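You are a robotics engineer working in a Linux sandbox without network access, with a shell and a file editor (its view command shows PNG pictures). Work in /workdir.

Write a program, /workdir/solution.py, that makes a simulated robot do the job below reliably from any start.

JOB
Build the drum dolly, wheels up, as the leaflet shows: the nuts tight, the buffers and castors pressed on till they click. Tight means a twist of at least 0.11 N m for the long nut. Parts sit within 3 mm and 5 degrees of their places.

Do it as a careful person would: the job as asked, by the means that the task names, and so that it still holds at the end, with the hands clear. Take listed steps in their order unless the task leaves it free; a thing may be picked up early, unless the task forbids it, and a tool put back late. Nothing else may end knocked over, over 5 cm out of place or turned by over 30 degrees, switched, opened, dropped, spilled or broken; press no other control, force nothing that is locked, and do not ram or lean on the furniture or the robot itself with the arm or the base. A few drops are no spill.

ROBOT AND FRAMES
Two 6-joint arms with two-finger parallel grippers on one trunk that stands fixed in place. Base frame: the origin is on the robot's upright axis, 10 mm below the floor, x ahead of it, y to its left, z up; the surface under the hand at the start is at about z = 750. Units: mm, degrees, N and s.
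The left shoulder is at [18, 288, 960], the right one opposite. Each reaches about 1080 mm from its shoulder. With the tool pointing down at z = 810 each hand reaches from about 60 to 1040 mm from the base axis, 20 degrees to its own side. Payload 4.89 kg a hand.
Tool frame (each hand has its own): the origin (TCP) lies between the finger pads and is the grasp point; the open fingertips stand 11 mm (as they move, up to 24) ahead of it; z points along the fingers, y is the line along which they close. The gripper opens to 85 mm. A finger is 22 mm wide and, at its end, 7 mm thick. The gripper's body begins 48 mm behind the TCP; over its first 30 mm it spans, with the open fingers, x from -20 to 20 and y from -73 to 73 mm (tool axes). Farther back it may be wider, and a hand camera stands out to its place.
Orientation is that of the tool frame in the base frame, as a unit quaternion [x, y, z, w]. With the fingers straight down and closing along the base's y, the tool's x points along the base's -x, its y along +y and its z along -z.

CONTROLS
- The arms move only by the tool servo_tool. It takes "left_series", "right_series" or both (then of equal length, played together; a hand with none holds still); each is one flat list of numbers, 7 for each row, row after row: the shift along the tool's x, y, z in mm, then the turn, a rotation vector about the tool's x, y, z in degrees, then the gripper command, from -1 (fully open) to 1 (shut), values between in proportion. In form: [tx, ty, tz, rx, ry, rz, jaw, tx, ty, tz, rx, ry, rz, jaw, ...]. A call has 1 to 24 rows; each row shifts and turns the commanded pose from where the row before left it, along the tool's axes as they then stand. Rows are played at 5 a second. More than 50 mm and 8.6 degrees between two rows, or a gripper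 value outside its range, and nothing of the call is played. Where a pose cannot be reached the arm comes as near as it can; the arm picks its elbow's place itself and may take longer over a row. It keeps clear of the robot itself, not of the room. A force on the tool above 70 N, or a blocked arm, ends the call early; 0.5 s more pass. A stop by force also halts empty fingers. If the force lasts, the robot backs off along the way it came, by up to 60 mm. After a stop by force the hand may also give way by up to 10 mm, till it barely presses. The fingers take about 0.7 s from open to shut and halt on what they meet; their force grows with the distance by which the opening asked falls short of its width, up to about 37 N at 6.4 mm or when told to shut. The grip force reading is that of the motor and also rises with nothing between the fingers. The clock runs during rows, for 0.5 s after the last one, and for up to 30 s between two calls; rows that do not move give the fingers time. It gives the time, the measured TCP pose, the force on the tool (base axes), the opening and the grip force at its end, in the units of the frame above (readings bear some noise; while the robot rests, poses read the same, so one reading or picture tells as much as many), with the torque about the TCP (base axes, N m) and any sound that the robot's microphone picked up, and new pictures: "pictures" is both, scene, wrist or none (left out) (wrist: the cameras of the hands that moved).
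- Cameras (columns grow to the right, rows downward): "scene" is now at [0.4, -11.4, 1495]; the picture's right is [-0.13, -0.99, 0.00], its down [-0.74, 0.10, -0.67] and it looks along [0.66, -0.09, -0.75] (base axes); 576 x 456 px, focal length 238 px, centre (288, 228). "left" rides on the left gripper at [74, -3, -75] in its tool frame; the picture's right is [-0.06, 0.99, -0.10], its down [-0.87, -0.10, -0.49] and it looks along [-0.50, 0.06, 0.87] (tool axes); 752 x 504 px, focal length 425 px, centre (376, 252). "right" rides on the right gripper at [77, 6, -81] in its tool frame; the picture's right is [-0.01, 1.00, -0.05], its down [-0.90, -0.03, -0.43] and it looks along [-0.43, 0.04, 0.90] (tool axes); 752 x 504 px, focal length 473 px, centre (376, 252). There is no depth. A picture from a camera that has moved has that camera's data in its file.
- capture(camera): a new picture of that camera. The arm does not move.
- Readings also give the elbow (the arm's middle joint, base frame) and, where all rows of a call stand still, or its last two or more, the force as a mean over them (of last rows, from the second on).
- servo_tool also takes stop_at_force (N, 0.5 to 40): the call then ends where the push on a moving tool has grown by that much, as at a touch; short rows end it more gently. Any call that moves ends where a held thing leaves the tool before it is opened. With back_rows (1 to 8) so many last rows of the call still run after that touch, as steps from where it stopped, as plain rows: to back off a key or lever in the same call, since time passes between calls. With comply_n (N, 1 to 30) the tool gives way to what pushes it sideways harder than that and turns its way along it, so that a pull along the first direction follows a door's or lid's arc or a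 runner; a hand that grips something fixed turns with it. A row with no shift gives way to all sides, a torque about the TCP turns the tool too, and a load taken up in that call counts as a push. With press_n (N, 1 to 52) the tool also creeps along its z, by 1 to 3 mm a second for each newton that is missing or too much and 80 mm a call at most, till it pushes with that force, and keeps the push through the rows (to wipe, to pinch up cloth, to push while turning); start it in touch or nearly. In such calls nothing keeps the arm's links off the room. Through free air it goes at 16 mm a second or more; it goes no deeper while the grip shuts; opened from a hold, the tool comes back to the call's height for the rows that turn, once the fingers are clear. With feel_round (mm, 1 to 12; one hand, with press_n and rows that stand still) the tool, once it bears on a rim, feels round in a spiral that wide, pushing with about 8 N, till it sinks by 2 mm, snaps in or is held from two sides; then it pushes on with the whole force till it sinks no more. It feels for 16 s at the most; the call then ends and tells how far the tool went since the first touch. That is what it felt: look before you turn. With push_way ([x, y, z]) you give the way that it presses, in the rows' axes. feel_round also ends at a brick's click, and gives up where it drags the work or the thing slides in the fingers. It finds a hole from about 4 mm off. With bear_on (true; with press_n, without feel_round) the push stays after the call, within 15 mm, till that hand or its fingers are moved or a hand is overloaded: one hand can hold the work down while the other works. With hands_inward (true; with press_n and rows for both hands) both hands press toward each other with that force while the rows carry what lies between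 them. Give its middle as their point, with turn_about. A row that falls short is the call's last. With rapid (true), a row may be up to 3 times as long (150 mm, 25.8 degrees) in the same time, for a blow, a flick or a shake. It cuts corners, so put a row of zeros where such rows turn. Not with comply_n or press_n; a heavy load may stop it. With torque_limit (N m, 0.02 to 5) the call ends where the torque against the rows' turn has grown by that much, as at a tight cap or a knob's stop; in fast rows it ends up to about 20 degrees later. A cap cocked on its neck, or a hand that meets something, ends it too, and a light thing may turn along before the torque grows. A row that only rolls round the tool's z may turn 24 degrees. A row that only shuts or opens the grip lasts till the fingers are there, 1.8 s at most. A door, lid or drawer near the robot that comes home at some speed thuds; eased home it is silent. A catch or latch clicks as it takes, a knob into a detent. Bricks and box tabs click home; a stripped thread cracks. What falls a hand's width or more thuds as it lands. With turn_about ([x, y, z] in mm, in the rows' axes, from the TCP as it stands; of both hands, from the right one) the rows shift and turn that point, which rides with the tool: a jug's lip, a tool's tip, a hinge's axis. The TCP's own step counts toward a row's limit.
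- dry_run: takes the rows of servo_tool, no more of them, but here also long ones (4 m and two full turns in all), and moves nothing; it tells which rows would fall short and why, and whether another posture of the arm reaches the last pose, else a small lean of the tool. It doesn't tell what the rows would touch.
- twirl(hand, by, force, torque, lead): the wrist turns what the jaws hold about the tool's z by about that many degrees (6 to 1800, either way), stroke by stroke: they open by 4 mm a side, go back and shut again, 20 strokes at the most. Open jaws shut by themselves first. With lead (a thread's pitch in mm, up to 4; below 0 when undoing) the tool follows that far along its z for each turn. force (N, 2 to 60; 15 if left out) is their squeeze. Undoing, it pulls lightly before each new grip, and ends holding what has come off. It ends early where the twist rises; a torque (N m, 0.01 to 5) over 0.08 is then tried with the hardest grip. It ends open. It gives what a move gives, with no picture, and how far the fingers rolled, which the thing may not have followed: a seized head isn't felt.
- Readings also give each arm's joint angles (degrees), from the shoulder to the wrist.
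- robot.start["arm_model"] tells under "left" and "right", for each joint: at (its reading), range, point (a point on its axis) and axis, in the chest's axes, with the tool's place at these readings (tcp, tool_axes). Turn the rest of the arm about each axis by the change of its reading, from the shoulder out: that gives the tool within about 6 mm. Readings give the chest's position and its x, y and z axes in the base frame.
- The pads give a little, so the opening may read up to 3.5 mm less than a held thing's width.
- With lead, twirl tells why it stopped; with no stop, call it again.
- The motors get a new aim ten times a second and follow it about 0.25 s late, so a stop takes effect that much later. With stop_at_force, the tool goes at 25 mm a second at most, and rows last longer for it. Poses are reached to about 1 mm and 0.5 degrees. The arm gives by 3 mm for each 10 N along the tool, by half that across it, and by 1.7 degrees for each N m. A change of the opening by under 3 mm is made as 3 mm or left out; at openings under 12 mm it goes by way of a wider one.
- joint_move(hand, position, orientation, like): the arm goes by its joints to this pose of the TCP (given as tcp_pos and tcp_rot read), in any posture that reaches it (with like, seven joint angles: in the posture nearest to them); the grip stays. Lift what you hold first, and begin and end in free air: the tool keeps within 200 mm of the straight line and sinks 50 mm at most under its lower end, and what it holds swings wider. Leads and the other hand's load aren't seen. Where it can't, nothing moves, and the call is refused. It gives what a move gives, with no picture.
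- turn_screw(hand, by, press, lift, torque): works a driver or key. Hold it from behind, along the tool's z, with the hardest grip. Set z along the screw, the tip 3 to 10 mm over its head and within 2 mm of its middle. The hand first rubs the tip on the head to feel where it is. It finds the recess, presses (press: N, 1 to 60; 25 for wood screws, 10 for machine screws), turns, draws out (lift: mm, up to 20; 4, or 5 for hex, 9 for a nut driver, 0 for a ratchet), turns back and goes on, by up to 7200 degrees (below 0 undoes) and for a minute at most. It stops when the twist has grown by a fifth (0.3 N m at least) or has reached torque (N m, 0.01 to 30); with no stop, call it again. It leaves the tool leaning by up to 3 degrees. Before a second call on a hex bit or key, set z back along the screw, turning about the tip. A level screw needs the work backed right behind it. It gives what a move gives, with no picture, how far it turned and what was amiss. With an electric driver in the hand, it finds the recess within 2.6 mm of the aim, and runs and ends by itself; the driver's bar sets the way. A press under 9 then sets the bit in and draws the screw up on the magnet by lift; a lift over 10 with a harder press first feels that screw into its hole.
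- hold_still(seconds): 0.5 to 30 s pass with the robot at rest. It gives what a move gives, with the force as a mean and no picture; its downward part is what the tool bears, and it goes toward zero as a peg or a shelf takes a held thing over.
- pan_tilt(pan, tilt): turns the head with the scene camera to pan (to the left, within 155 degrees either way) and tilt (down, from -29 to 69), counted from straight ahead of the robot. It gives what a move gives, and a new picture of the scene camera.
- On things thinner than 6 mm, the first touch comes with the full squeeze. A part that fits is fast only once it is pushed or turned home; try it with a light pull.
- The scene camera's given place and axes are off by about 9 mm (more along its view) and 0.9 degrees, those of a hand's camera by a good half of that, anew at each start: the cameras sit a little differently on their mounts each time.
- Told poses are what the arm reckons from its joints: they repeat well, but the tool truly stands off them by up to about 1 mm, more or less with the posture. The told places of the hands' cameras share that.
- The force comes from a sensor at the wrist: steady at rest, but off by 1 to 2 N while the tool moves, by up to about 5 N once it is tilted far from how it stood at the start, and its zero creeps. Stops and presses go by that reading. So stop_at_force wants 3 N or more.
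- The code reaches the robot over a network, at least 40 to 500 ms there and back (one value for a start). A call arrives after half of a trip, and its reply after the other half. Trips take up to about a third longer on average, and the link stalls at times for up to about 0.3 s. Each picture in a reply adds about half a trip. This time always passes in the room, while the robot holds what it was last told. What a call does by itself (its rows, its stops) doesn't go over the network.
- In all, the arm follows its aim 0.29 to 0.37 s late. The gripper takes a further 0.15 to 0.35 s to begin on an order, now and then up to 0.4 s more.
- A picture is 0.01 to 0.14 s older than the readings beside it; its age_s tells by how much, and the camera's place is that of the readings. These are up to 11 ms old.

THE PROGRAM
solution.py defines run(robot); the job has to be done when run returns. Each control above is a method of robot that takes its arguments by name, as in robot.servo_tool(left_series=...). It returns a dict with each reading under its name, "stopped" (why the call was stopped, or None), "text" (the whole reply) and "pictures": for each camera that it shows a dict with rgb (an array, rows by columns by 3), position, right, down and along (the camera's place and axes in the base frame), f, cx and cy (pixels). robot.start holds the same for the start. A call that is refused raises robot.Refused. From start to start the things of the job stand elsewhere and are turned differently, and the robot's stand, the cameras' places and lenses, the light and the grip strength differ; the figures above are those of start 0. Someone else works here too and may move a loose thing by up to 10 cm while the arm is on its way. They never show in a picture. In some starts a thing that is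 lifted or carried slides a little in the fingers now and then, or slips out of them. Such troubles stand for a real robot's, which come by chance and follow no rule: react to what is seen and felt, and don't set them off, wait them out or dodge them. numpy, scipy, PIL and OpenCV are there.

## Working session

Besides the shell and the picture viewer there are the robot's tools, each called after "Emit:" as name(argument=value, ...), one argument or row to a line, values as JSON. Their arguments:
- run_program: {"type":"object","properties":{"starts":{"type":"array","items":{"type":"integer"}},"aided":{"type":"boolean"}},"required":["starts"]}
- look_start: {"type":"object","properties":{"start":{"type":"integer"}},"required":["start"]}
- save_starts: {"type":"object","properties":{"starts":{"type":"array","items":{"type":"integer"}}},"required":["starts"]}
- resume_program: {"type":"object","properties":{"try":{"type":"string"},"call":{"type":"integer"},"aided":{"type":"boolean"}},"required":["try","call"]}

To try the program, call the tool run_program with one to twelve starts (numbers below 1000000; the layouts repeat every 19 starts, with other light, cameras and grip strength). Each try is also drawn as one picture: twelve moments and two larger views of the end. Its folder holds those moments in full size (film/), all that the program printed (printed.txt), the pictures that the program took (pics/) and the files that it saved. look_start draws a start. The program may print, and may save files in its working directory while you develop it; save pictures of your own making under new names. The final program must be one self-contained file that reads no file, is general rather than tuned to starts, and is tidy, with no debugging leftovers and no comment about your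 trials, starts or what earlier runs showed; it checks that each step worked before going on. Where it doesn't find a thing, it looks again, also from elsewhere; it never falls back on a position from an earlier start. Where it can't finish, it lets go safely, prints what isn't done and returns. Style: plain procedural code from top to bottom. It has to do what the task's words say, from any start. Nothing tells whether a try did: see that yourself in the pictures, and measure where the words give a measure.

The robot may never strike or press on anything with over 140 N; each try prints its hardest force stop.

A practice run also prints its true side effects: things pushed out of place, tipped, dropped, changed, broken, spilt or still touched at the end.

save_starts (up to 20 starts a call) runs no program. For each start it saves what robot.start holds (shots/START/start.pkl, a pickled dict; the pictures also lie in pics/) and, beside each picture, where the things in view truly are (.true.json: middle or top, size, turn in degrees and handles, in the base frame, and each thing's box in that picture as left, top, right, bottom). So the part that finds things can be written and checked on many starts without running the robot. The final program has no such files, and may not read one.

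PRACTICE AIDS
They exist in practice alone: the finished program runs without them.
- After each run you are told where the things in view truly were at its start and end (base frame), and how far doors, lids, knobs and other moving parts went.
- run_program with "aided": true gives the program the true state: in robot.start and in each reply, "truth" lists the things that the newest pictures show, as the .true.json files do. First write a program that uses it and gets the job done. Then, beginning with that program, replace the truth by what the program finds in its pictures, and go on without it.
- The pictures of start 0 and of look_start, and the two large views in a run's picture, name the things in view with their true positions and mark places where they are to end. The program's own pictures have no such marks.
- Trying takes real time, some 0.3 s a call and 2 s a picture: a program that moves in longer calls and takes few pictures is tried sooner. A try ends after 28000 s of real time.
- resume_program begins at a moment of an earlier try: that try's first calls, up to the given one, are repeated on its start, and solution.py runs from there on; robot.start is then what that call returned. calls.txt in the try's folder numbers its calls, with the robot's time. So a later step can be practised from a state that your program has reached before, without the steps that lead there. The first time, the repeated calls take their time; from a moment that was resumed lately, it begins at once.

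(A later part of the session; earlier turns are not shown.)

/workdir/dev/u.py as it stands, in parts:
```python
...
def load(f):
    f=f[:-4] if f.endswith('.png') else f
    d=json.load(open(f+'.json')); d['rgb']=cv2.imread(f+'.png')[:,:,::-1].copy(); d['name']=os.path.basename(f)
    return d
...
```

```bash
cd /workdir && cat dev/u.py dev/boot.py dev/exp1.py dev/mont.py; tail -80 solution.py
```

```text
import numpy as np, cv2, json, glob, pickle, os
from scipy.spatial.transform import Rotation as Rot
np.set_printoptions(precision=2, suppress=True, linewidth=160)
def load(f):
    f=f[:-4] if f.endswith('.png') else f
    d=json.load(open(f+'.json')); d['rgb']=cv2.imread(f+'.png')[:,:,::-1].copy(); d['name']=os.path.basename(f)
    return d
def ray(d,u,v,rot=False):
    if rot: u,v=751-u,503-v
    w=np.array(d['along'])+np.array(d['right'])*(u+.5-d['cx'])/d['f']+np.array(d['down'])*(v+.5-d['cy'])/d['f']
    return np.array(d['position']),w/np.linalg.norm(w)
def tri(rays):
    M=sum(np.eye(3)-np.outer(w,w) for o,w in rays); b=sum((np.eye(3)-np.outer(w,w))@o for o,w in rays)
    return np.linalg.solve(M,b)
CAL1={'left':[-3.23,3.14,-0.22,0.06,0.44,0.46],'right':[3.84,3.87,1.16,0.02,0.24,0.23]}
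def loadc(f,cal=CAL1):
    d=load(f); x=np.array(cal['left' if 'left' in d['name'] else 'right'])
    R=np.array([d['right'],d['down'],d['along']]).T
    d['position']=np.array(d['position'])+R@x[:3]; R=R@Rot.from_rotvec(x[3:],degrees=True).as_matrix()
    d['right'],d['down'],d['along']=R.T; return d
def plane(d,o,ex,ey,xr,yr,k=8,grid=5):
    xs=np.arange(xr[0],xr[1],1/k);ys=np.arange(yr[1],yr[0],-1/k)
    P=np.array(o)+xs[None,:,None]*np.array(ex)+ys[:,None,None]*np.array(ey)-d['position']
    z=P@d['along']; im=cv2.remap(d['rgb'][:,:,::-1].copy(),(P@d['right']/z*d['f']+d['cx']-.5).astype('f4'),(P@d['down']/z*d['f']+d['cy']-.5).astype('f4'),cv2.INTER_CUBIC)
    for x in range(-500,500,grid):
        for y in range(-500,500,grid):
            if xr[0]<=x<xr[1] and yr[0]<y<=yr[1]: cv2.circle(im,(int((x-xr[0])*k),int((yr[1]-y)*k)),1,(0,255,255) if x and y else (0,0,255),-1)
        if x%(2*grid)==0:
            cv2.putText(im,str(x),(int((x-xr[0])*k)-8,12),0,.4,(0,255,0));cv2.putText(im,str(x),(0,int((yr[1]-x)*k)+4),0,.4,(0,255,0))
    return im
def tile(ims,cols,out):
    H=max(i.shape[0] for i in ims);W=max(i.shape[1] for i in ims)
    M=np.zeros(((len(ims)+cols-1)//cols*H,cols*W,3),np.uint8)
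    for k,im in enumerate(ims): M[k//cols*H:k//cols*H+im.shape[0],k%cols*W:k%cols*W+im.shape[1]]=im
    cv2.imwrite(out,M)
def hit(d,u,v,z):
    o,w=ray(d,u,v); return o+w*(z-o[2])/w[2]
def src(*names):
    return ''.join(open(f).read() for f in sorted(glob.glob('/workdir/src/*.py')) if not names or os.path.basename(f)[0] in names)
def draw(G,view,things,others=(),half=None,k=3,at=None):
    if half is None:
        x0=y0=0; im=view.rgb[:,:,::-1]
    else:
        c=G['project'](view,G['middle'](things[0]) if at is None else np.array(at,float))[0]; x0,y0=int(c[0])-half,int(c[1])-half
        im=cv2.warpAffine(view.rgb[:,:,::-1].copy(),np.float32([[1,0,-x0],[0,1,-y0]]),(2*half,2*half))
    im=cv2.resize(im,None,fx=k,fy=k,interpolation=cv2.INTER_CUBIC)
    for t in things:
        p=G['visible_edges'](t,view,[o for o in others if o is not t])[0]
        for u,v in G['project'](view,p)[0]: cv2.circle(im,(int((u-x0+.5)*k),int((v-y0+.5)*k)),1 if k>1.5 else 0,(0,255,0),-1)
    return im
def case(G,i):
    V,truth,st,mounts,sp=pickle.load(open(f'/workdir/data/c{i}.pkl','rb'))
    for v in V:
        v.tensor=G['edge_tensor'](v.rgb)
        for s in v.screens: s.shape=G['FINGER']
    w=G['world']; w.mounts=mounts; w.arms={h:G['read_arm'](st,h) for h in G['HANDS']}; w.reading=st
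    return V,truth,sp
import pickle, time
np.set_printoptions(precision=2, suppress=True, linewidth=160)
def boot(robot):
    world.robot, world.reading = robot, robot.start
    world.arms = {h: read_arm(robot.start, h) for h in HANDS}
    world.jaws = {h: 85.0 for h in HANDS}
    world.mounts = {h: np.eye(4) for h in HANDS}
    world.loads = {h: None for h in HANDS}
    world.fixtures=[]; world.parts=[]
class Spy:
    """logs calls and gathers truth"""
    def __init__(s,robot): s.r=robot; s.start=robot.start; s.Refused=robot.Refused; s.n=0; s.truth=robot.start.get('truth',[])
    def __getattr__(s,name):
        def f(**k):
            r=getattr(s.r,name)(**k); s.n+=1
            if r.get('truth'): s.truth=r['truth']
            extra={a:b for a,b in r.items() if not a.startswith(('left_','right_','chest','head','left joints','right joints')) and a not in('text','pictures','truth','t') and b}
            if extra: print('   [%d %s t=%s]'%(s.n,name,r.get('t')),extra)
            return r
        return f
def state(h,tag=''):
    r=world.reading; print('#%d'%world.robot.n,tag,tool(h)[:3,3],'F',r[h+'_force'],'M',r[h+'_ft_torque'],'w',r[h+'_width'],r[h+'_grip_force'],'t',r['t'])
def tr(name,near):
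    T=[t for t in world.robot.truth if name in t['name']]
    if T:
        t=min(T,key=lambda t:length(np.array(t['centre'])-near)); print('   truth',name,t['centre'],t['yaw'],t['tilt'],t['foot_top_z'])
CAL1={'left':[-3.23,3.14,-0.22,0.06,0.44,0.46],'right':[3.84,3.87,1.16,0.02,0.24,0.23]}
def setup(robot):
    boot(Spy(robot))
    world.mounts={h:frame(c[:3],turn(c[3:],1)) for h,c in CAL1.items()}
    world.cameras={h:inverse(tool(h))@snap(h).pose for h in HANDS}
    world.table=738.7; world.scale=1.0
    world.pan=new_part('pan',frame([638.3,-21.9,738.7],turn(Z,-2.2)))
    world.jaws={h:(opening(h) if world.reading[h+'_grip_force']<5 else 0) for h in HANDS}
def look(h,t,d=170,yaws=((0,-15),(40,15))):
    V=[]
    for yaw,p in yaws:
        travel(h,viewpoint(h,middle(t),pointing(yaw,p),d)); V.append(snap(h))
    s=fit(t,V,(5,5,.7),(0,0,5) if t.kind!='castor' else 5,others=obstacles(t)); print(t.kind,'%.2f'%s,t.pose[:3,3],heading(t.pose[:3,0])); return V
def exact(h,g):
    for i in range(3):
        if length(tool(h)[:2,3]-g[:2,3])<0.4: break
        move(h,g)
    print('exact',tool(h)[:3,3]-g[:3,3])
def pick(h,t,g,w):
    travel(h,shifted(g,40*Z)); set_jaws(h,w); move(h,g,step=15); set_jaws(h,0); state(h,'grip')
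    grip=inverse(tool(h))@t.pose
    move(h,shifted(tool(h),50*Z),step=20); state(h,'lift'); t.pose=tool(h)@grip
    s=fit(t,[snap(h)],(2,1,1),(1,3,1) if t.kind!='nut' else (10,3,10),axes=tool(h)[:3,:3]); g2=inverse(tool(h))@t.pose
    print('in hand %.2f'%s,grip[:3,3],g2[:3,3],turn_between(grip,g2)); tr(t.kind,middle(t)); print(middle(t))
    world.loads[h]=Record(part=t,grip=g2); return g2
def lower(h,d,f=6,step=5):
    r=follow_path(h,[shifted(tool(h),-d*Z)],step=step,rest=0,stop_at_force=f); state(h,'lower'); return r
def release(h,w,up=50):
    set_jaws(h,w); world.loads[h]=None; move(h,shifted(tool(h),up*Z),step=20)
#!/usr/bin/env python3
# mont.py out cols scale files...   (hand pictures turned upright unless NOROT)
import sys,cv2,os,numpy as np
out,cols,sc=sys.argv[1],int(sys.argv[2]),float(sys.argv[3])
ims=[]
crop=os.environ.get('CROP')
for f in sys.argv[4:]:
    im=cv2.imread(f)
    if crop:
        a,b,c,d=map(int,crop.split(',')); im=im[b:d,a:c]
    if os.environ.get('ROT'): im=im[::-1,::-1]
    im=cv2.resize(im,None,fx=sc,fy=sc,interpolation=cv2.INTER_AREA if sc<1 else cv2.INTER_CUBIC)
    cv2.putText(im,os.path.basename(f)[:-4],(3,14),0,0.45,(0,255,255),1)
    ims.append(im)
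H=max(i.shape[0] for i in ims);W=max(i.shape[1] for i in ims)
rows=(len(ims)+cols-1)//cols
M=np.zeros((rows*H,cols*W,3),np.uint8)
for k,im in enumerate(ims): M[k//cols*H:k//cols*H+im.shape[0],k%cols*W:k%cols*W+im.shape[1]]=im
cv2.imwrite(out,M)
    world.mounts = {h: np.eye(4) for h in HANDS}
    world.loads = {h: None for h in HANDS}
    world.fixtures=[]; world.parts=[]
class Spy:
    """logs calls and gathers truth"""
    def __init__(s,robot): s.r=robot; s.start=robot.start; s.Refused=robot.Refused; s.n=0; s.truth=robot.start.get('truth',[])
    def __getattr__(s,name):
        def f(**k):
            r=getattr(s.r,name)(**k); s.n+=1
            if r.get('truth'): s.truth=r['truth']
            extra={a:b for a,b in r.items() if not a.startswith(('left_','right_','chest','head','left joints','right joints')) and a not in('text','pictures','truth','t') and b}
            if extra: print('   [%d %s t=%s]'%(s.n,name,r.get('t')),extra)
            return r
        return f
def state(h,tag=''):
    r=world.reading; print('#%d'%world.robot.n,tag,tool(h)[:3,3],'F',r[h+'_force'],'M',r[h+'_ft_torque'],'w',r[h+'_width'],r[h+'_grip_force'],'t',r['t'])
def tr(name,near):
    T=[t for t in world.robot.truth if name in t['name']]
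    if T:
        t=min(T,key=lambda t:length(np.array(t['centre'])-near)); print('   truth',name,t['centre'],t['yaw'],t['tilt'],t['foot_top_z'])
CAL1={'left':[-3.23,3.14,-0.22,0.06,0.44,0.46],'right':[3.84,3.87,1.16,0.02,0.24,0.23]}
def setup(robot):
    boot(Spy(robot))
    world.mounts={h:frame(c[:3],turn(c[3:],1)) for h,c in CAL1.items()}
    world.cameras={h:inverse(tool(h))@snap(h).pose for h in HANDS}
    world.table=738.7; world.scale=1.0
    world.pan=new_part('pan',frame([638.3,-21.9,738.7],turn(Z,-2.2)))
    world.jaws={h:(opening(h) if world.reading[h+'_grip_force']<5 else 0) for h in HANDS}
def look(h,t,d=170,yaws=((0,-15),(40,15))):
    V=[]
    for yaw,p in yaws:
        travel(h,viewpoint(h,middle(t),pointing(yaw,p),d)); V.append(snap(h))
    s=fit(t,V,(5,5,.7),(0,0,5) if t.kind!='castor' else 5,others=obstacles(t)); print(t.kind,'%.2f'%s,t.pose[:3,3],heading(t.pose[:3,0])); return V
def exact(h,g):
    for i in range(3):
        if length(tool(h)[:2,3]-g[:2,3])<0.4: break
        move(h,g)
    print('exact',tool(h)[:3,3]-g[:3,3])
def pick(h,t,g,w):
    travel(h,shifted(g,40*Z)); set_jaws(h,w); move(h,g,step=15); set_jaws(h,0); state(h,'grip')
    grip=inverse(tool(h))@t.pose
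    move(h,shifted(tool(h),50*Z),step=20); state(h,'lift'); t.pose=tool(h)@grip
    s=fit(t,[snap(h)],(2,1,1),(1,3,1) if t.kind!='nut' else (10,3,10),axes=tool(h)[:3,:3]); g2=inverse(tool(h))@t.pose
    print('in hand %.2f'%s,grip[:3,3],g2[:3,3],turn_between(grip,g2)); tr(t.kind,middle(t)); print(middle(t))
    world.loads[h]=Record(part=t,grip=g2); return g2
def lower(h,d,f=6,step=5):
    r=follow_path(h,[shifted(tool(h),-d*Z)],step=step,rest=0,stop_at_force=f); state(h,'lower'); return r
def release(h,w,up=50):
    set_jaws(h,w); world.loads[h]=None; move(h,shifted(tool(h),up*Z),step=20)
def run(robot):
    setup(robot); h='left'
    look(h,world.pan,230,((0,-15),(-60,15)))
    seat=world.pan.pose@frame(on_pan(72,135,PAN_TOP),turn(Z,135))
    leg=new_part('leg',frame([598,325.3,739],turn(Z,66))); look(h,leg)
    grip=pick(h,leg,leg.pose@frame([10,0,3+24],pointing(0)),42)
    g=shifted(seat,40*Z)@inverse(grip); travel(h,g); exact(h,g); snap(h)
    lower(h,42); print('bottom',(tool(h)@grip)[2,3]-world.table); release(h,42); snap(h); tr('leg',seat[:3,3]); leg.pose=seat; print(middle(leg))
    w=new_part('washer',frame([707.5,250.5,756.5])); set_jaws(h,85); look(h,w)
    grip=pick(h,w,frame(w.pose[:3,3]+Z*(24-3),pointing(5)),40)
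    g=frame(seat[:3,3]+40*Z,pointing(-45)@grip[:3,:3])@inverse(grip); travel(h,g); exact(h,g); snap(h)
    lower(h,25,4); print('bottom',(tool(h)@grip)[2,3]-world.table); release(h,40); snap(h); tr('washer',seat[:3,3])
    print('CALL',world.robot.n)
    n=new_part('nut',frame([508.4,177.3,747.5],turn(Z,114)@turn(X,90))); set_jaws(h,85); look(h,n)
    u=-n.pose[:3,2]; R=pointing(heading(u)+180,-45)
    corner=middle(n)-u*4.5-7*Z; tipc=corner+11*unit(u+Z)
    grip=pick(h,n,frame(tipc-24*R[:,2],R),34)
    R2=pointing(20,45); Rn=R2@grip[:3,:3]; Rn=aligning(Rn[:,2],Z)@Rn
    g=frame([520,200,world.table+14+10],Rn)@inverse(grip); travel(h,shifted(g,40*Z)); move(h,g); snap(h); tr('nut',g[:3,3])
    lower(h,13,4,3); release(h,34); snap(h); tr('nut',g[:3,3])
    n.pose=frame([520,200,world.table+14],Rn); set_jaws(h,85); look(h,n)
    yaw=wrap(heading(n.pose[:3,0]),60)
    grip=pick(h,n,frame(middle(n)+Z*(24-8),pointing(yaw)),32)
    top=seat[:3,3]+Z*(STUD_TOP-PAN_TOP)
    g=frame(top+Z*(14+5),pointing(0)@grip[:3,:3])@inverse(grip); travel(h,g); exact(h,g); snap(h)
    lower(h,12,5,3); print('nut bottom over stud top',(tool(h)@grip)[2,3]-14-top[2]); snap(h); tr('nut',top)
    print('CALL',world.robot.n)
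    for k in range(5):
        t=time.time(); r=call('twirl',hand=h,by=1800,lead=1.25,torque=0.2); state(h,'twirl %.0f s'%(time.time()-t)); snap(h); tr('nut',top); tr('pan',top)
        if r['stopped']: break
    release(h,40); snap(h)
```

```bash
cd /workdir && ls runs runs/009_start1 runs/009_start1/film; cat runs/009_start1/printed.txt | cut -c1-260; ls pics shots/1 shots/1/pics
```

```text
runs:
002_start1
003_start0
004_start1
005_start0
005_start1
005_start2
006_start1
007_start0
007_start1
007_start10
007_start11
007_start2
007_start3
007_start4
007_start5
007_start6
007_start7
007_start8
007_start9
008_start12
008_start13
008_start14
008_start15
008_start16
008_start17
008_start18
009_start1

runs/009_start1:
calls.txt
film
film.png
pics
printed.txt
solution.py

runs/009_start1/film:
00_0s.png
01_13s.png
02_25s.png
03_42s.png
04_53s.png
05_64s.png
06_77s.png
07_92s.png
08_104s.png
09_123s.png
10_250s.png
11_277s.png
pan 0.58 [639.52 -22.19 738.84] -2.0962078779102216
leg 0.79 [598.52 325.49 738.68] 66.4481035388996
#15 grip [602.9 334.8 765.8] F [-0.2, 0.2, -0.2] M [-0.02, -0.06, -0.02] w 26.0 36.3 t 23.5
#16 lift [602.2 334.6 815.9] F [-0.1, -0.2, -2.0] M [0.05, 0.0, 0.01] w 26.0 36.8 t 25.2
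in hand 0.89 [10.17  0.26 27.17] [ 9.95 -0.52 26.43] [-0.14  0.12 -0.01]
   truth leg [602.0, 333.0, 801.0] 66.0 0 [788.0, 813.0]
[602.2  333.46 801.5 ]
exact [ 0.62  0.8  -0.24]
   [23 servo_tool t=36.2] {'stopped': "stopped in row 8 (left hand): the force on the tool changed by as much as was asked; the commanded pose now lies on the row's line, as far along as the tool got", 'stopped in row 8 (left hand)': "the force on the tool cha
#23 lower [583.6  38.5 804.9] F [0.1, 0.3, -2.6] M [-0.02, 0.02, -0.01] w 26.0 36.8 t 36.2
bottom 39.81693491444946
   truth leg [583.0, 37.0, 779.0] 134.0 0 [767.0, 791.0]
[584.38  37.14 777.04]
washer 0.84 [707.75 250.61 757.58] 0.4927703402562989
#36 grip [707.2 250.9 778.8] F [-0.4, 0.0, -0.3] M [0.02, -0.06, 0.01] w 26.0 36.6 t 58.4
#37 lift [707.1 251.2 828.4] F [-0.1, -0.1, -0.2] M [0.02, -0.03, -0.03] w 26.0 36.9 t 60.2
in hand 0.69 [-0.39 -0.37 21.23] [-0.52 -0.3  20.89] [-0.01 -0.47 -0.02]
   truth washer [707.0, 251.0, 808.0] -82.0 0 [807.0, 810.0]
[707.75 251.   809.01]
exact [-0.15  0.17  1.37]
   [41 servo_tool t=65.9] {'stopped': "stopped in row 4 (left hand): the force on the tool changed by as much as was asked; the commanded pose now lies on the row's line, as far along as the tool got", 'stopped in row 4 (left hand)': "the force on the tool cha
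#41 lower [590.7  31.4 819.1] F [0.3, -0.2, -0.5] M [0.03, 0.03, -0.03] w 26.0 36.6 t 65.9
bottom 59.51138217898176
   truth washer [590.0, 31.0, 784.0] -132.0 0 [783.0, 786.0]
CALL 44
nut 0.83 [508.55 177.07 747.48] 114.4025479663956
#53 grip [520.7 182.8 765.1] F [-0.3, -0.7, 0.3] M [0.09, -0.12, -0.01] w 19.5 36.8 t 85.2
#54 lift [520.8 182.8 815.1] F [-0.8, -0.4, -0.4] M [0.05, -0.15, -0.01] w 19.5 36.5 t 87.0
in hand 0.83 [-2.91 -0.15 21.96] [-3.03 -0.3  20.85] [-2.49  0.47 -0.33]
   truth nut [508.0, 177.0, 797.0] 113.0 90 [789.0, 806.0]
[509.5  177.29 798.19]
   truth nut [520.0, 201.0, 761.0] -161.0 2 [746.0, 775.0]
   [59 servo_tool t=95.0] {'stopped': "stopped in row 5 (left hand): the force on the tool changed by as much as was asked; the commanded pose now lies on the row's line, as far along as the tool got", 'stopped in row 5 (left hand)': "the force on the tool cha
#59 lower [505.  195.4 767.8] F [1.0, -0.7, -1.1] M [0.08, 0.03, 0.11] w 19.5 36.6 t 95.0
   truth nut [521.0, 201.0, 753.0] -161.0 0 [739.0, 767.0]
nut 0.68 [521.78 201.2  752.37] 109.60892820306032
#71 grip [521.7 200.9 768.4] F [-0.7, -0.6, 0.3] M [0.1, -0.09, 0.01] w 16.9 36.5 t 114.9
#72 lift [522.1 200.9 818.7] F [0.0, 0.0, -1.3] M [0.0, -0.01, -0.02] w 16.9 36.8 t 116.7
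in hand 0.60 [ 0.03  0.28 16.03] [ 0.38 -0.26 15.5 ] [-0.74  0.24 -0.66]
   truth nut [521.0, 201.0, 803.0] -161.0 0 [789.0, 817.0]
[521.64 200.72 803.2 ]
exact [-0.69 -0.31  0.46]
   [79 servo_tool t=125.3] {'stopped': "stopped in row 4 (left hand): the force on the tool changed by as much as was asked; the commanded pose now lies on the row's line, as far along as the tool got", 'stopped in row 4 (left hand)': "the force on the tool ch
#79 lower [590.2  30.8 822.7] F [-0.5, 0.4, 0.0] M [-0.02, -0.1, 0.01] w 16.9 36.3 t 125.3
nut bottom over stud top -5.6372207774956
   truth nut [589.0, 30.0, 807.0] -150.0 0 [793.0, 821.0]
CALL 80
   [81 twirl t=188.9] {'fingers rolled': 1080.0, 'strokes': 7}
#81 twirl 59 s [590.2  31.1 818.8] F [-0.1, -0.3, 0.2] M [0.06, 0.0, -0.01] w 26.5 0.0 t 188.9
   truth nut [589.0, 31.0, 803.0] -150.0 0 [789.0, 817.0]
   truth pan [638.0, -22.0, 769.0] -92.0 0 [739.0, 799.0]
   [83 twirl t=250.5] {'fingers rolled': 900.0, 'strokes': 6}
#83 twirl 61 s [589.8  30.8 815.9] F [-0.3, -0.5, 0.1] M [0.07, -0.03, 0.0] w 26.5 0.1 t 250.5
   truth nut [589.0, 30.0, 800.0] 30.0 0 [786.0, 814.0]
   truth pan [638.0, -22.0, 769.0] -92.0 0 [739.0, 799.0]
   [85 twirl t=273.7] {'stopped': 'the twist at the wrist rose to the torque asked for', 'fingers rolled': 67.0, 'strokes': 3}
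#85 twirl 21 s [589.6  30.6 815.8] F [-0.2, -0.4, -0.4] M [0.05, -0.03, -0.01] w 26.5 0.0 t 273.7
   truth nut [589.0, 30.0, 800.0] -54.0 0 [786.0, 814.0]
   truth pan [638.0, -22.0, 769.0] -92.0 0 [739.0, 799.0]
pics:

shots/1:
pics
start.pkl

shots/1/pics:
000_left.json
000_left.png
000_left.true.json
000_right.json
000_right.png
000_right.true.json
000_scene.json
000_scene.png
000_scene.true.json
```

Emit:
look_start(
  start=1,
)

```text
t: 0.0
left_tcp_pos: [513.5, 226.0, 1099.2]
left_tcp_rot: [-0.002, 1.0, -0.001, 0.002]
left_force: [0.0, 0.0, 0.0]
left_ft_torque: [0.0, 0.0, 0.0]
left_width: 85.3
left_grip_force: 0.1
left_joint angles: [7.3, -2.1, 0.0, 98.5, 96.6, 89.9, 7.5]
left_elbow: [43.1, 415.0, 1385.0]
right_tcp_pos: [664.1, -300.3, 1095.0]
right_tcp_rot: [0.0, 1.0, 0.0, 0.0]
right_force: [0.0, 0.0, 0.0]
right_ft_torque: [0.0, 0.0, 0.0]
right_width: 85.3
right_grip_force: 0.0
right_joint angles: [-1.3, 15.1, 0.0, 79.8, 94.9, 90.0, -1.3]
right_elbow: [171.1, -415.9, 1369.9]
chest position: [-0.1, 0.1, 960.0]
chest axes: [[1.0, 0.0, 0.0], [0.0, 1.0, 0.0], [0.0, 0.0, 1.0]]
head pan, tilt: [-0.8, 48.7]
pictures: runs/010_start1/pics/000_scene.png, runs/010_start1/pics/000_right.png, runs/010_start1/pics/000_left.png
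```

View /workdir/runs/010_start1/pics/000_scene.png

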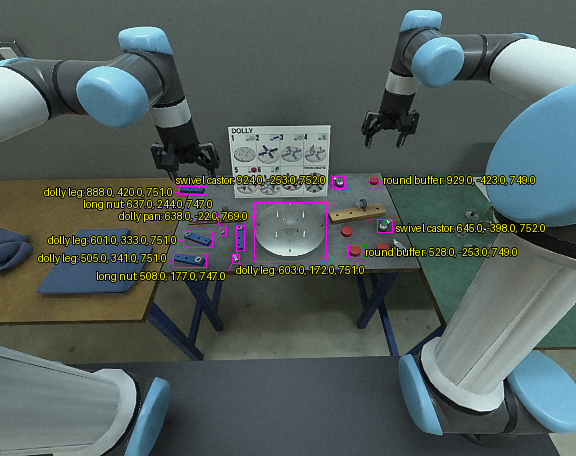

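View /workdir/runs/009_start1/film.png

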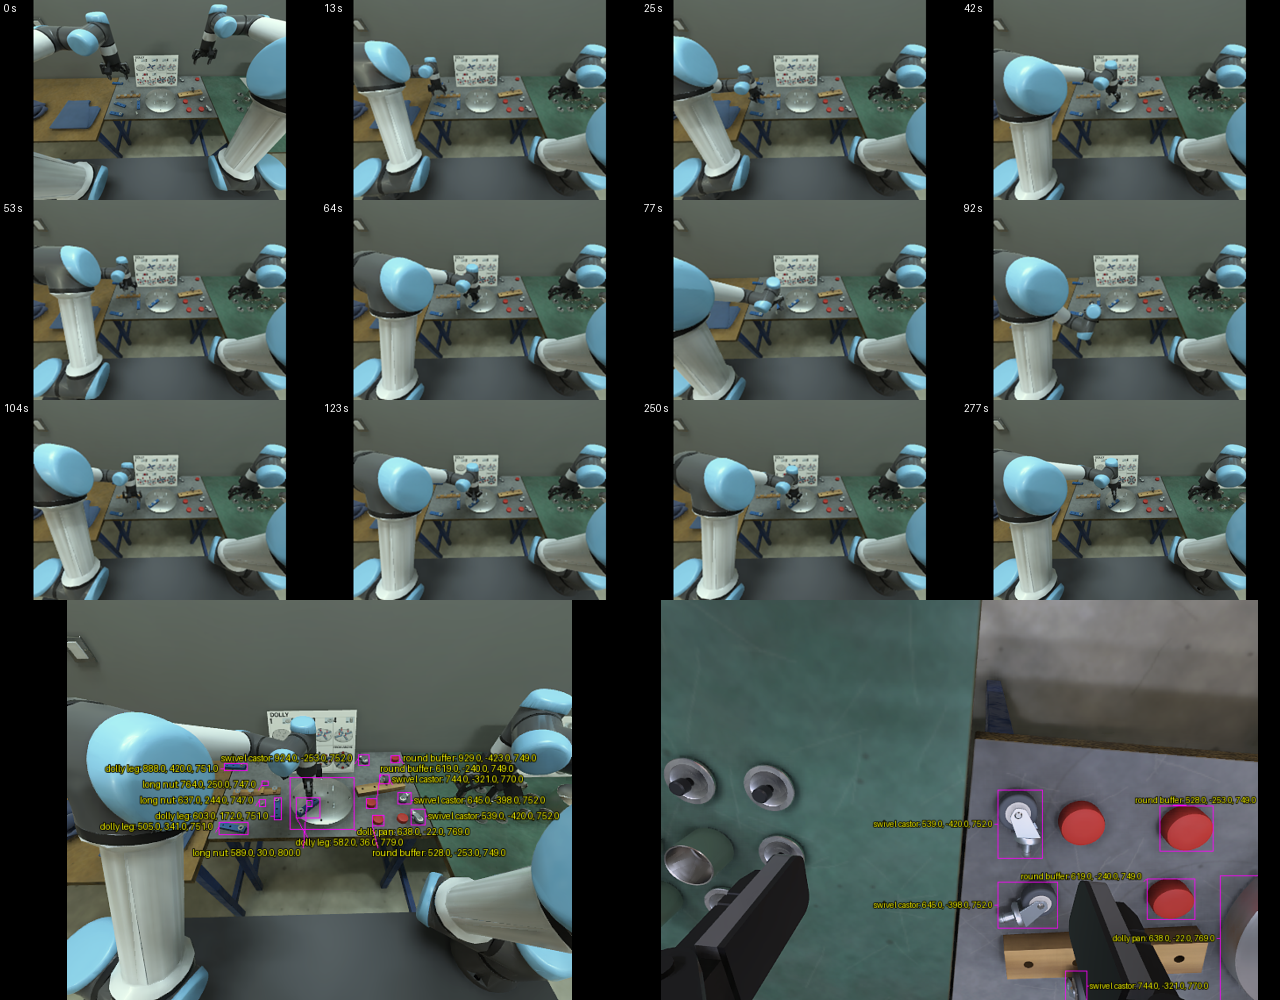

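```bash
cd /workdir && python3 -c "
import json
for c in ('scene','left','right'):
    d=json.load(open(f'shots/1/pics/000_{c}.true.json'))
    for t in (d if isinstance(d,list) else d.get('things',d)): print(c,t)
" | cut -c1-330; ls v; cat dev/prep.py dev/mos.py
```

```text
scene {'name': 'dolly pan', 'centre': [638.0, -22.0, 769.0], 'size': [282.0, 282.0, 60.0], 'yaw': -92.0, 'tilt': 0, 'foot_top_z': [739.0, 799.0], 'box': [254, 202, 326, 261]}
scene {'name': 'dolly leg', 'centre': [603.0, 172.0, 751.0], 'size': [110.0, 26.0, 24.0], 'yaw': 5.0, 'tilt': 0, 'foot_top_z': [739.0, 763.0], 'box': [236, 225, 244, 250]}
scene {'name': 'thick washer', 'centre': [701.0, 361.0, 758.0], 'size': [26.0, 26.0, 3.0], 'yaw': -87.0, 'tilt': 0, 'foot_top_z': [757.0, 760.0]}
scene {'name': 'dolly leg', 'centre': [601.0, 333.0, 751.0], 'size': [110.0, 26.0, 24.0], 'yaw': 66.0, 'tilt': 0, 'foot_top_z': [739.0, 763.0], 'box': [183, 231, 212, 247]}
scene {'name': 'thick washer', 'centre': [705.0, 302.0, 758.0], 'size': [26.0, 26.0, 3.0], 'yaw': 76.0, 'tilt': 0, 'foot_top_z': [757.0, 760.0]}
scene {'name': 'dolly leg', 'centre': [888.0, 420.0, 751.0], 'size': [110.0, 26.0, 24.0], 'yaw': -96.0, 'tilt': 0, 'foot_top_z': [739.0, 763.0], 'box': [179, 186, 205, 194]}
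scene {'name': 'thick washer', 'centre': [707.0, 250.0, 758.0], 'size': [26.0, 26.0, 3.0], 'yaw': -82.0, 'tilt': 0, 'foot_top_z': [757.0, 760.0]}
scene {'name': 'dolly leg', 'centre': [505.0, 341.0, 751.0], 'size': [110.0, 26.0, 24.0], 'yaw': -104.0, 'tilt': 0, 'foot_top_z': [739.0, 763.0], 'box': [173, 253, 206, 267]}
scene {'name': 'thick washer', 'centre': [715.0, 194.0, 758.0], 'size': [26.0, 26.0, 3.0], 'yaw': 89.0, 'tilt': 0, 'foot_top_z': [757.0, 760.0]}
scene {'name': 'long nut', 'centre': [925.0, 311.0, 747.0], 'size': [17.0, 20.0, 28.0], 'yaw': -169.0, 'tilt': 90, 'foot_top_z': [739.0, 756.0]}
scene {'name': 'swivel castor', 'centre': [924.0, -253.0, 752.0], 'size': [46.0, 27.0, 73.0], 'yaw': -79.0, 'tilt': 94, 'foot_top_z': [736.0, 768.0], 'box': [332, 176, 344, 188]}
scene {'name': 'round buffer', 'centre': [528.0, -253.0, 749.0], 'size': [44.0, 44.0, 21.0], 'yaw': 174.0, 'tilt': 0, 'foot_top_z': [739.0, 759.0], 'box': [348, 245, 361, 257]}
scene {'name': 'long nut', 'centre': [508.0, 177.0, 747.0], 'size': [17.0, 20.0, 28.0], 'yaw': 24.0, 'tilt': 90, 'foot_top_z': [739.0, 756.0], 'box': [232, 254, 239, 263]}
scene {'name': 'swivel castor', 'centre': [645.0, -398.0, 752.0], 'size': [46.0, 27.0, 73.0], 'yaw': -154.0, 'tilt': 94, 'foot_top_z': [736.0, 768.0], 'box': [377, 219, 392, 232]}
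scene {'name': 'round buffer', 'centre': [929.0, -423.0, 749.0], 'size': [44.0, 44.0, 21.0], 'yaw': 159.0, 'tilt': 0, 'foot_top_z': [739.0, 759.0], 'box': [369, 177, 379, 185]}
scene {'name': 'long nut', 'centre': [637.0, 244.0, 747.0], 'size': [17.0, 20.0, 28.0], 'yaw': 28.0, 'tilt': 90, 'foot_top_z': [739.0, 756.0], 'box': [219, 227, 226, 235]}
left {'name': 'dolly pan', 'centre': [638.0, -22.0, 769.0], 'size': [282.0, 282.0, 60.0], 'yaw': -92.0, 'tilt': 0, 'foot_top_z': [739.0, 799.0], 'box': [14, 128, 278, 368]}
left {'name': 'dolly leg', 'centre': [603.0, 172.0, 751.0], 'size': [110.0, 26.0, 24.0], 'yaw': 5.0, 'tilt': 0, 'foot_top_z': [739.0, 763.0], 'box': [308, 194, 339, 292]}
left {'name': 'thick washer', 'centre': [701.0, 361.0, 758.0], 'size': [26.0, 26.0, 3.0], 'yaw': -87.0, 'tilt': 0, 'foot_top_z': [757.0, 760.0], 'box': [471, 330, 494, 351]}
left {'name': 'dolly leg', 'centre': [601.0, 333.0, 751.0], 'size': [110.0, 26.0, 24.0], 'yaw': 66.0, 'tilt': 0, 'foot_top_z': [739.0, 763.0], 'box': [421, 220, 520, 289]}
left {'name': 'thick washer', 'centre': [705.0, 302.0, 758.0], 'size': [26.0, 26.0, 3.0], 'yaw': 76.0, 'tilt': 0, 'foot_top_z': [757.0, 760.0], 'box': [420, 328, 443, 349]}
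left {'name': 'dolly leg', 'centre': [888.0, 420.0, 751.0], 'size': [110.0, 26.0, 24.0], 'yaw': -96.0, 'tilt': 0, 'foot_top_z': [739.0, 763.0], 'box': [457, 439, 518, 472]}
left {'name': 'thick washer', 'centre': [707.0, 250.0, 758.0], 'size': [26.0, 26.0, 3.0], 'yaw': -82.0, 'tilt': 0, 'foot_top_z': [757.0, 760.0], 'box': [375, 326, 398, 347]}
left {'name': 'dolly leg', 'centre': [505.0, 341.0, 751.0], 'size': [110.0, 26.0, 24.0], 'yaw': -104.0, 'tilt': 0, 'foot_top_z': [739.0, 763.0], 'box': [438, 137, 551, 199]}
left {'name': 'thick washer', 'centre': [715.0, 194.0, 758.0], 'size': [26.0, 26.0, 3.0], 'yaw': 89.0, 'tilt': 0, 'foot_top_z': [757.0, 760.0], 'box': [327, 328, 349, 348]}
left {'name': 'long nut', 'centre': [925.0, 311.0, 747.0], 'size': [17.0, 20.0, 28.0], 'yaw': -169.0, 'tilt': 90, 'foot_top_z': [739.0, 756.0], 'box': [409, 458, 424, 483]}
left {'name': 'swivel castor', 'centre': [924.0, -253.0, 752.0], 'size': [46.0, 27.0, 73.0], 'yaw': -79.0, 'tilt': 94, 'foot_top_z': [736.0, 768.0], 'box': [0, 413, 16, 446]}
left {'name': 'round buffer', 'centre': [528.0, -253.0, 749.0], 'size': [44.0, 44.0, 21.0], 'yaw': 174.0, 'tilt': 0, 'foot_top_z': [739.0, 759.0]}
left {'name': 'long nut', 'centre': [508.0, 177.0, 747.0], 'size': [17.0, 20.0, 28.0], 'yaw': 24.0, 'tilt': 90, 'foot_top_z': [739.0, 756.0], 'box': [319, 141, 346, 173]}
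left {'name': 'swivel castor', 'centre': [645.0, -398.0, 752.0], 'size': [46.0, 27.0, 73.0], 'yaw': -154.0, 'tilt': 94, 'foot_top_z': [736.0, 768.0]}
left {'name': 'round buffer', 'centre': [929.0, -423.0, 749.0], 'size': [44.0, 44.0, 21.0], 'yaw': 159.0, 'tilt': 0, 'foot_top_z': [739.0, 759.0]}
left {'name': 'long nut', 'centre': [637.0, 244.0, 747.0], 'size': [17.0, 20.0, 28.0], 'yaw': 28.0, 'tilt': 90, 'foot_top_z': [739.0, 756.0], 'box': [374, 263, 399, 292]}
right {'name': 'dolly pan', 'centre': [638.0, -22.0, 769.0], 'size': [282.0, 282.0, 60.0], 'yaw': -92.0, 'tilt': 0, 'foot_top_z': [739.0, 799.0], 'box': [544, 0, 752, 263]}
right {'name': 'dolly leg', 'centre': [603.0, 172.0, 751.0], 'size': [110.0, 26.0, 24.0], 'yaw': 5.0, 'tilt': 0, 'foot_top_z': [739.0, 763.0]}
right {'name': 'thick washer', 'centre': [701.0, 361.0, 758.0], 'size': [26.0, 26.0, 3.0], 'yaw': -87.0, 'tilt': 0, 'foot_top_z': [757.0, 760.0]}
right {'name': 'dolly leg', 'centre': [601.0, 333.0, 751.0], 'size': [110.0, 26.0, 24.0], 'yaw': 66.0, 'tilt': 0, 'foot_top_z': [739.0, 763.0]}
right {'name': 'thick washer', 'centre': [705.0, 302.0, 758.0], 'size': [26.0, 26.0, 3.0], 'yaw': 76.0, 'tilt': 0, 'foot_top_z': [757.0, 760.0]}
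right {'name': 'dolly leg', 'centre': [888.0, 420.0, 751.0], 'size': [110.0, 26.0, 24.0], 'yaw': -96.0, 'tilt': 0, 'foot_top_z': [739.0, 763.0]}
right {'name': 'thick washer', 'centre': [707.0, 250.0, 758.0], 'size': [26.0, 26.0, 3.0], 'yaw': -82.0, 'tilt': 0, 'foot_top_z': [757.0, 760.0]}
right {'name': 'dolly leg', 'centre': [505.0, 341.0, 751.0], 'size': [110.0, 26.0, 24.0], 'yaw': -104.0, 'tilt': 0, 'foot_top_z': [739.0, 763.0]}
right {'name': 'thick washer', 'centre': [715.0, 194.0, 758.0], 'size': [26.0, 26.0, 3.0], 'yaw': 89.0, 'tilt': 0, 'foot_top_z': [757.0, 760.0]}
right {'name': 'long nut', 'centre': [925.0, 311.0, 747.0], 'size': [17.0, 20.0, 28.0], 'yaw': -169.0, 'tilt': 90, 'foot_top_z': [739.0, 756.0]}
right {'name': 'swivel castor', 'centre': [924.0, -253.0, 752.0], 'size': [46.0, 27.0, 73.0], 'yaw': -79.0, 'tilt': 94, 'foot_top_z': [736.0, 768.0], 'box': [393, 323, 437, 380]}
right {'name': 'round buffer', 'centre': [528.0, -253.0, 749.0], 'size': [44.0, 44.0, 21.0], 'yaw': 174.0, 'tilt': 0, 'foot_top_z': [739.0, 759.0]}
right {'name': 'long nut', 'centre': [508.0, 177.0, 747.0], 'size': [17.0, 20.0, 28.0], 'yaw': 24.0, 'tilt': 90, 'foot_top_z': [739.0, 756.0]}
right {'name': 'swivel castor', 'centre': [645.0, -398.0, 752.0], 'size': [46.0, 27.0, 73.0], 'yaw': -154.0, 'tilt': 94, 'foot_top_z': [736.0, 768.0], 'box': [249, 53, 322, 121]}
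right {'name': 'round buffer', 'centre': [929.0, -423.0, 749.0], 'size': [44.0, 44.0, 21.0], 'yaw': 159.0, 'tilt': 0, 'foot_top_z': [739.0, 759.0], 'box': [250, 322, 290, 361]}
right {'name': 'long nut', 'centre': [637.0, 244.0, 747.0], 'size': [17.0, 20.0, 28.0], 'yaw': 28.0, 'tilt': 90, 'foot_top_z': [739.0, 756.0]}
a.png
b.png
from u import *
import sys
exec(src())
for i in map(int,sys.argv[1:]):
    V,truth,st=pickle.load(open(f'../data/s{i}.pkl','rb'))
    world.mounts={}
    sp=np.vstack([calibrate(h,[v for v in V if v.hand==h]) for h in HANDS])
    pickle.dump((V,truth,st,world.mounts,sp),open(f'../data/c{i}.pkl','wb'))
    pan=[t for t in truth if t['name']=='dolly pan'][0]; tz=pan['foot_top_z'][0]; c=np.array(pan['centre'])
    z=sp[:,2]; L=sp[(z>tz+40)&(sp[:,0]>c[0]+170)&(abs(sp[:,1]-c[1])<190)]
    s=least_squares(lambda p:L[:,0]-p[0]-p[1]*(L[:,1]-c[1])-p[2]*(L[:,2]-tz),[c[0]+190,0,.5],loss='cauchy').x
    print(i,len(sp),'tz',tz,'%.1f'%np.median(z[abs(z-tz)<2.5]),(abs(z-tz)<2.5).sum(),(abs(z-tz-16)<2.5).sum(),'leaf',len(L),s-[c[0],0,0],'D',pan['size'][0],[(t['name'][:5],t['size'],t['foot_top_z'][0]-tz,t['tilt']) for t in truth if t['name'] in('ribbed strip','drilled block')],[(t['tilt'],t['centre'][2]-tz) for t in truth if t['name']=='swivel castor' and t['tilt']!=94])
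from u import *
import sys,warnings
warnings.simplefilter('ignore')
exec(src())
ims=[]
for i in range(19):
    V,truth,sp=case(globals(),i)
    pan=[t for t in truth if t['name']=='dolly pan'][0]; tz=pan['foot_top_z'][0]; c=pan['centre']
    xs,ys=np.mgrid[c[0]+420:c[0]-240:-2.2,c[1]+530:c[1]-530:-2.2]
    P=np.dstack([xs,ys,xs*0+tz+12]); L=[]
    for v in V:
        m=np.ones(v.rgb.shape[:2],np.float32)
        for s in v.screens:
            for b in s.shape.solids: cv2.fillConvexPoly(m,cv2.convexHull(project(v,from_shape(s,b.corners))[0].astype(np.int32)),0)
        px=project(v,P)[0]; im=sample(v.rgb,px).astype('f4'); im[sample(m,px)<1]=np.nan; L.append(im)
    im=np.nan_to_num(np.nanmedian(L,0)).astype('u1')[:,:,::-1].copy(); cv2.putText(im,str(i),(5,20),0,.7,(0,255,255),2); ims.append(im)
tile(ims,4,'../v/a.png')
```

Emit:
save_starts(
  starts=[19,20,21,22,39],
)

```text
shots/19: start.pkl, pics/000_scene.true.json, pics/000_right.true.json, pics/000_left.true.json
shots/20: start.pkl, pics/000_scene.true.json, pics/000_right.true.json, pics/000_left.true.json
shots/21: start.pkl, pics/000_scene.true.json, pics/000_right.true.json, pics/000_left.true.json
shots/22: start.pkl, pics/000_scene.true.json, pics/000_right.true.json, pics/000_left.true.json
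shots/39: start.pkl, pics/000_scene.true.json, pics/000_right.true.json, pics/000_left.true.json
```

```bash
cd /workdir && python3 -c "
import json
for a in (1,20,39,0,19,2,21,3,22):
    d=json.load(open(f'shots/{a}/pics/000_scene.true.json'))
    print(a,[(t['name'][-6:],t['centre'],t['yaw'],t['size'][0]) for t in d if 'pan' in t['name'] or 'castor' in t['name']])
"; ls runs/002_start1/pics runs/004_start1/pics runs/006_start1/pics | grep png | tr '\n' ' '
```

```text
000_left.png 000_right.png 000_scene.png 000_left.png 000_right.png 000_scene.png 003_right.png 006_right.png 008_right.png 010_right.png 013_right.png 015_right.png 017_right.png 020_right.png 022_right.png 024_right.png 027_right.png 029_right.png 031_left.png 034_left.png 036_left.png 038_left.png 039_scene.png 000_left.png 000_right.png 000_scene.png 001_left.png 001_right.png 002_left.png 002_right.png 004_left.png 004_right.png 007_left.png 007_right.png 028_right.png 029_right.png 031_right.png 034_right.png 035_right.png 037_right.png 038_right.png 041_right.png 125_right.png 126_right.png 127_right.png 130_right.png 132_right.png 134_right.png 135_right.png 138_left.png 139_left.png 141_left.png 144_left.png 145_left.png 147_left.png 148_left.png 150_left.png 152_left.png 153_left.png 154_left.png 157_left.png Traceback (most recent call last):
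  File "<string>", line 5, in <module>
    print(a,[(t['name'][-6:],t['centre'],t['yaw'],t['size'][0]) for t in d if 'pan' in t['name'] or 'castor' in t['name']])
                                                                                       ~^^^^^^^^
TypeError: string indices must be integers, not 'str'
```

```bash
cd /workdir && python3 -c "
import json
for a in (1,20,39,0,19,2,21,3,22):
    d=json.load(open(f'shots/{a}/pics/000_scene.true.json'))
    if a==1: print({k:v for k,v in d.items() if k!='things'})
    print(a,[(t['name'][-6:],t['centre'],t['yaw'],t['size'][0]) for t in d['things'] if 'pan' in t['name'] or 'castor' in t['name']])
"; python3 dev/mont.py v/a.png 4 0.5 runs/004_start1/pics/0{03,06,08,10,13,15,17,20,22,24,27,29}_right.png
```

```text
{'time_s': 0.0}
1 [('ly pan', [638.0, -22.0, 769.0], -92.0, 282.0), ('castor', [924.0, -253.0, 752.0], -79.0, 46.0), ('castor', [645.0, -398.0, 752.0], -154.0, 46.0)]
20 [('ly pan', [638.0, -22.0, 769.0], -92.0, 282.0), ('castor', [924.0, -253.0, 752.0], -79.0, 46.0), ('castor', [645.0, -398.0, 752.0], -154.0, 46.0)]
39 [('ly pan', [638.0, -22.0, 769.0], -92.0, 282.0), ('castor', [924.0, -253.0, 752.0], -79.0, 46.0), ('castor', [645.0, -398.0, 752.0], -154.0, 46.0)]
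0 [('ly pan', [683.0, -110.0, 779.0], -88.0, 274.0), ('castor', [699.0, -521.0, 762.0], -171.0, 45.0), ('castor', [945.0, -393.0, 762.0], 106.0, 45.0)]
19 [('ly pan', [683.0, -110.0, 779.0], -88.0, 274.0), ('castor', [699.0, -521.0, 762.0], -171.0, 45.0), ('castor', [945.0, -393.0, 762.0], 106.0, 45.0)]
2 [('ly pan', [642.0, 73.0, 773.0], -94.0, 291.0), ('castor', [860.0, -260.0, 755.0], -84.0, 48.0), ('castor', [873.0, -180.0, 755.0], 72.0, 48.0)]
21 [('ly pan', [642.0, 73.0, 773.0], -94.0, 291.0), ('castor', [860.0, -260.0, 755.0], -84.0, 48.0), ('castor', [873.0, -180.0, 755.0], 72.0, 48.0)]
3 [('ly pan', [652.0, -49.0, 770.0], -79.0, 276.0), ('castor', [826.0, -378.0, 753.0], -84.0, 45.0), ('castor', [653.0, -451.0, 753.0], -114.0, 45.0)]
22 [('ly pan', [652.0, -49.0, 770.0], -79.0, 276.0), ('castor', [826.0, -378.0, 753.0], -84.0, 45.0), ('castor', [653.0, -451.0, 753.0], -114.0, 45.0)]
```

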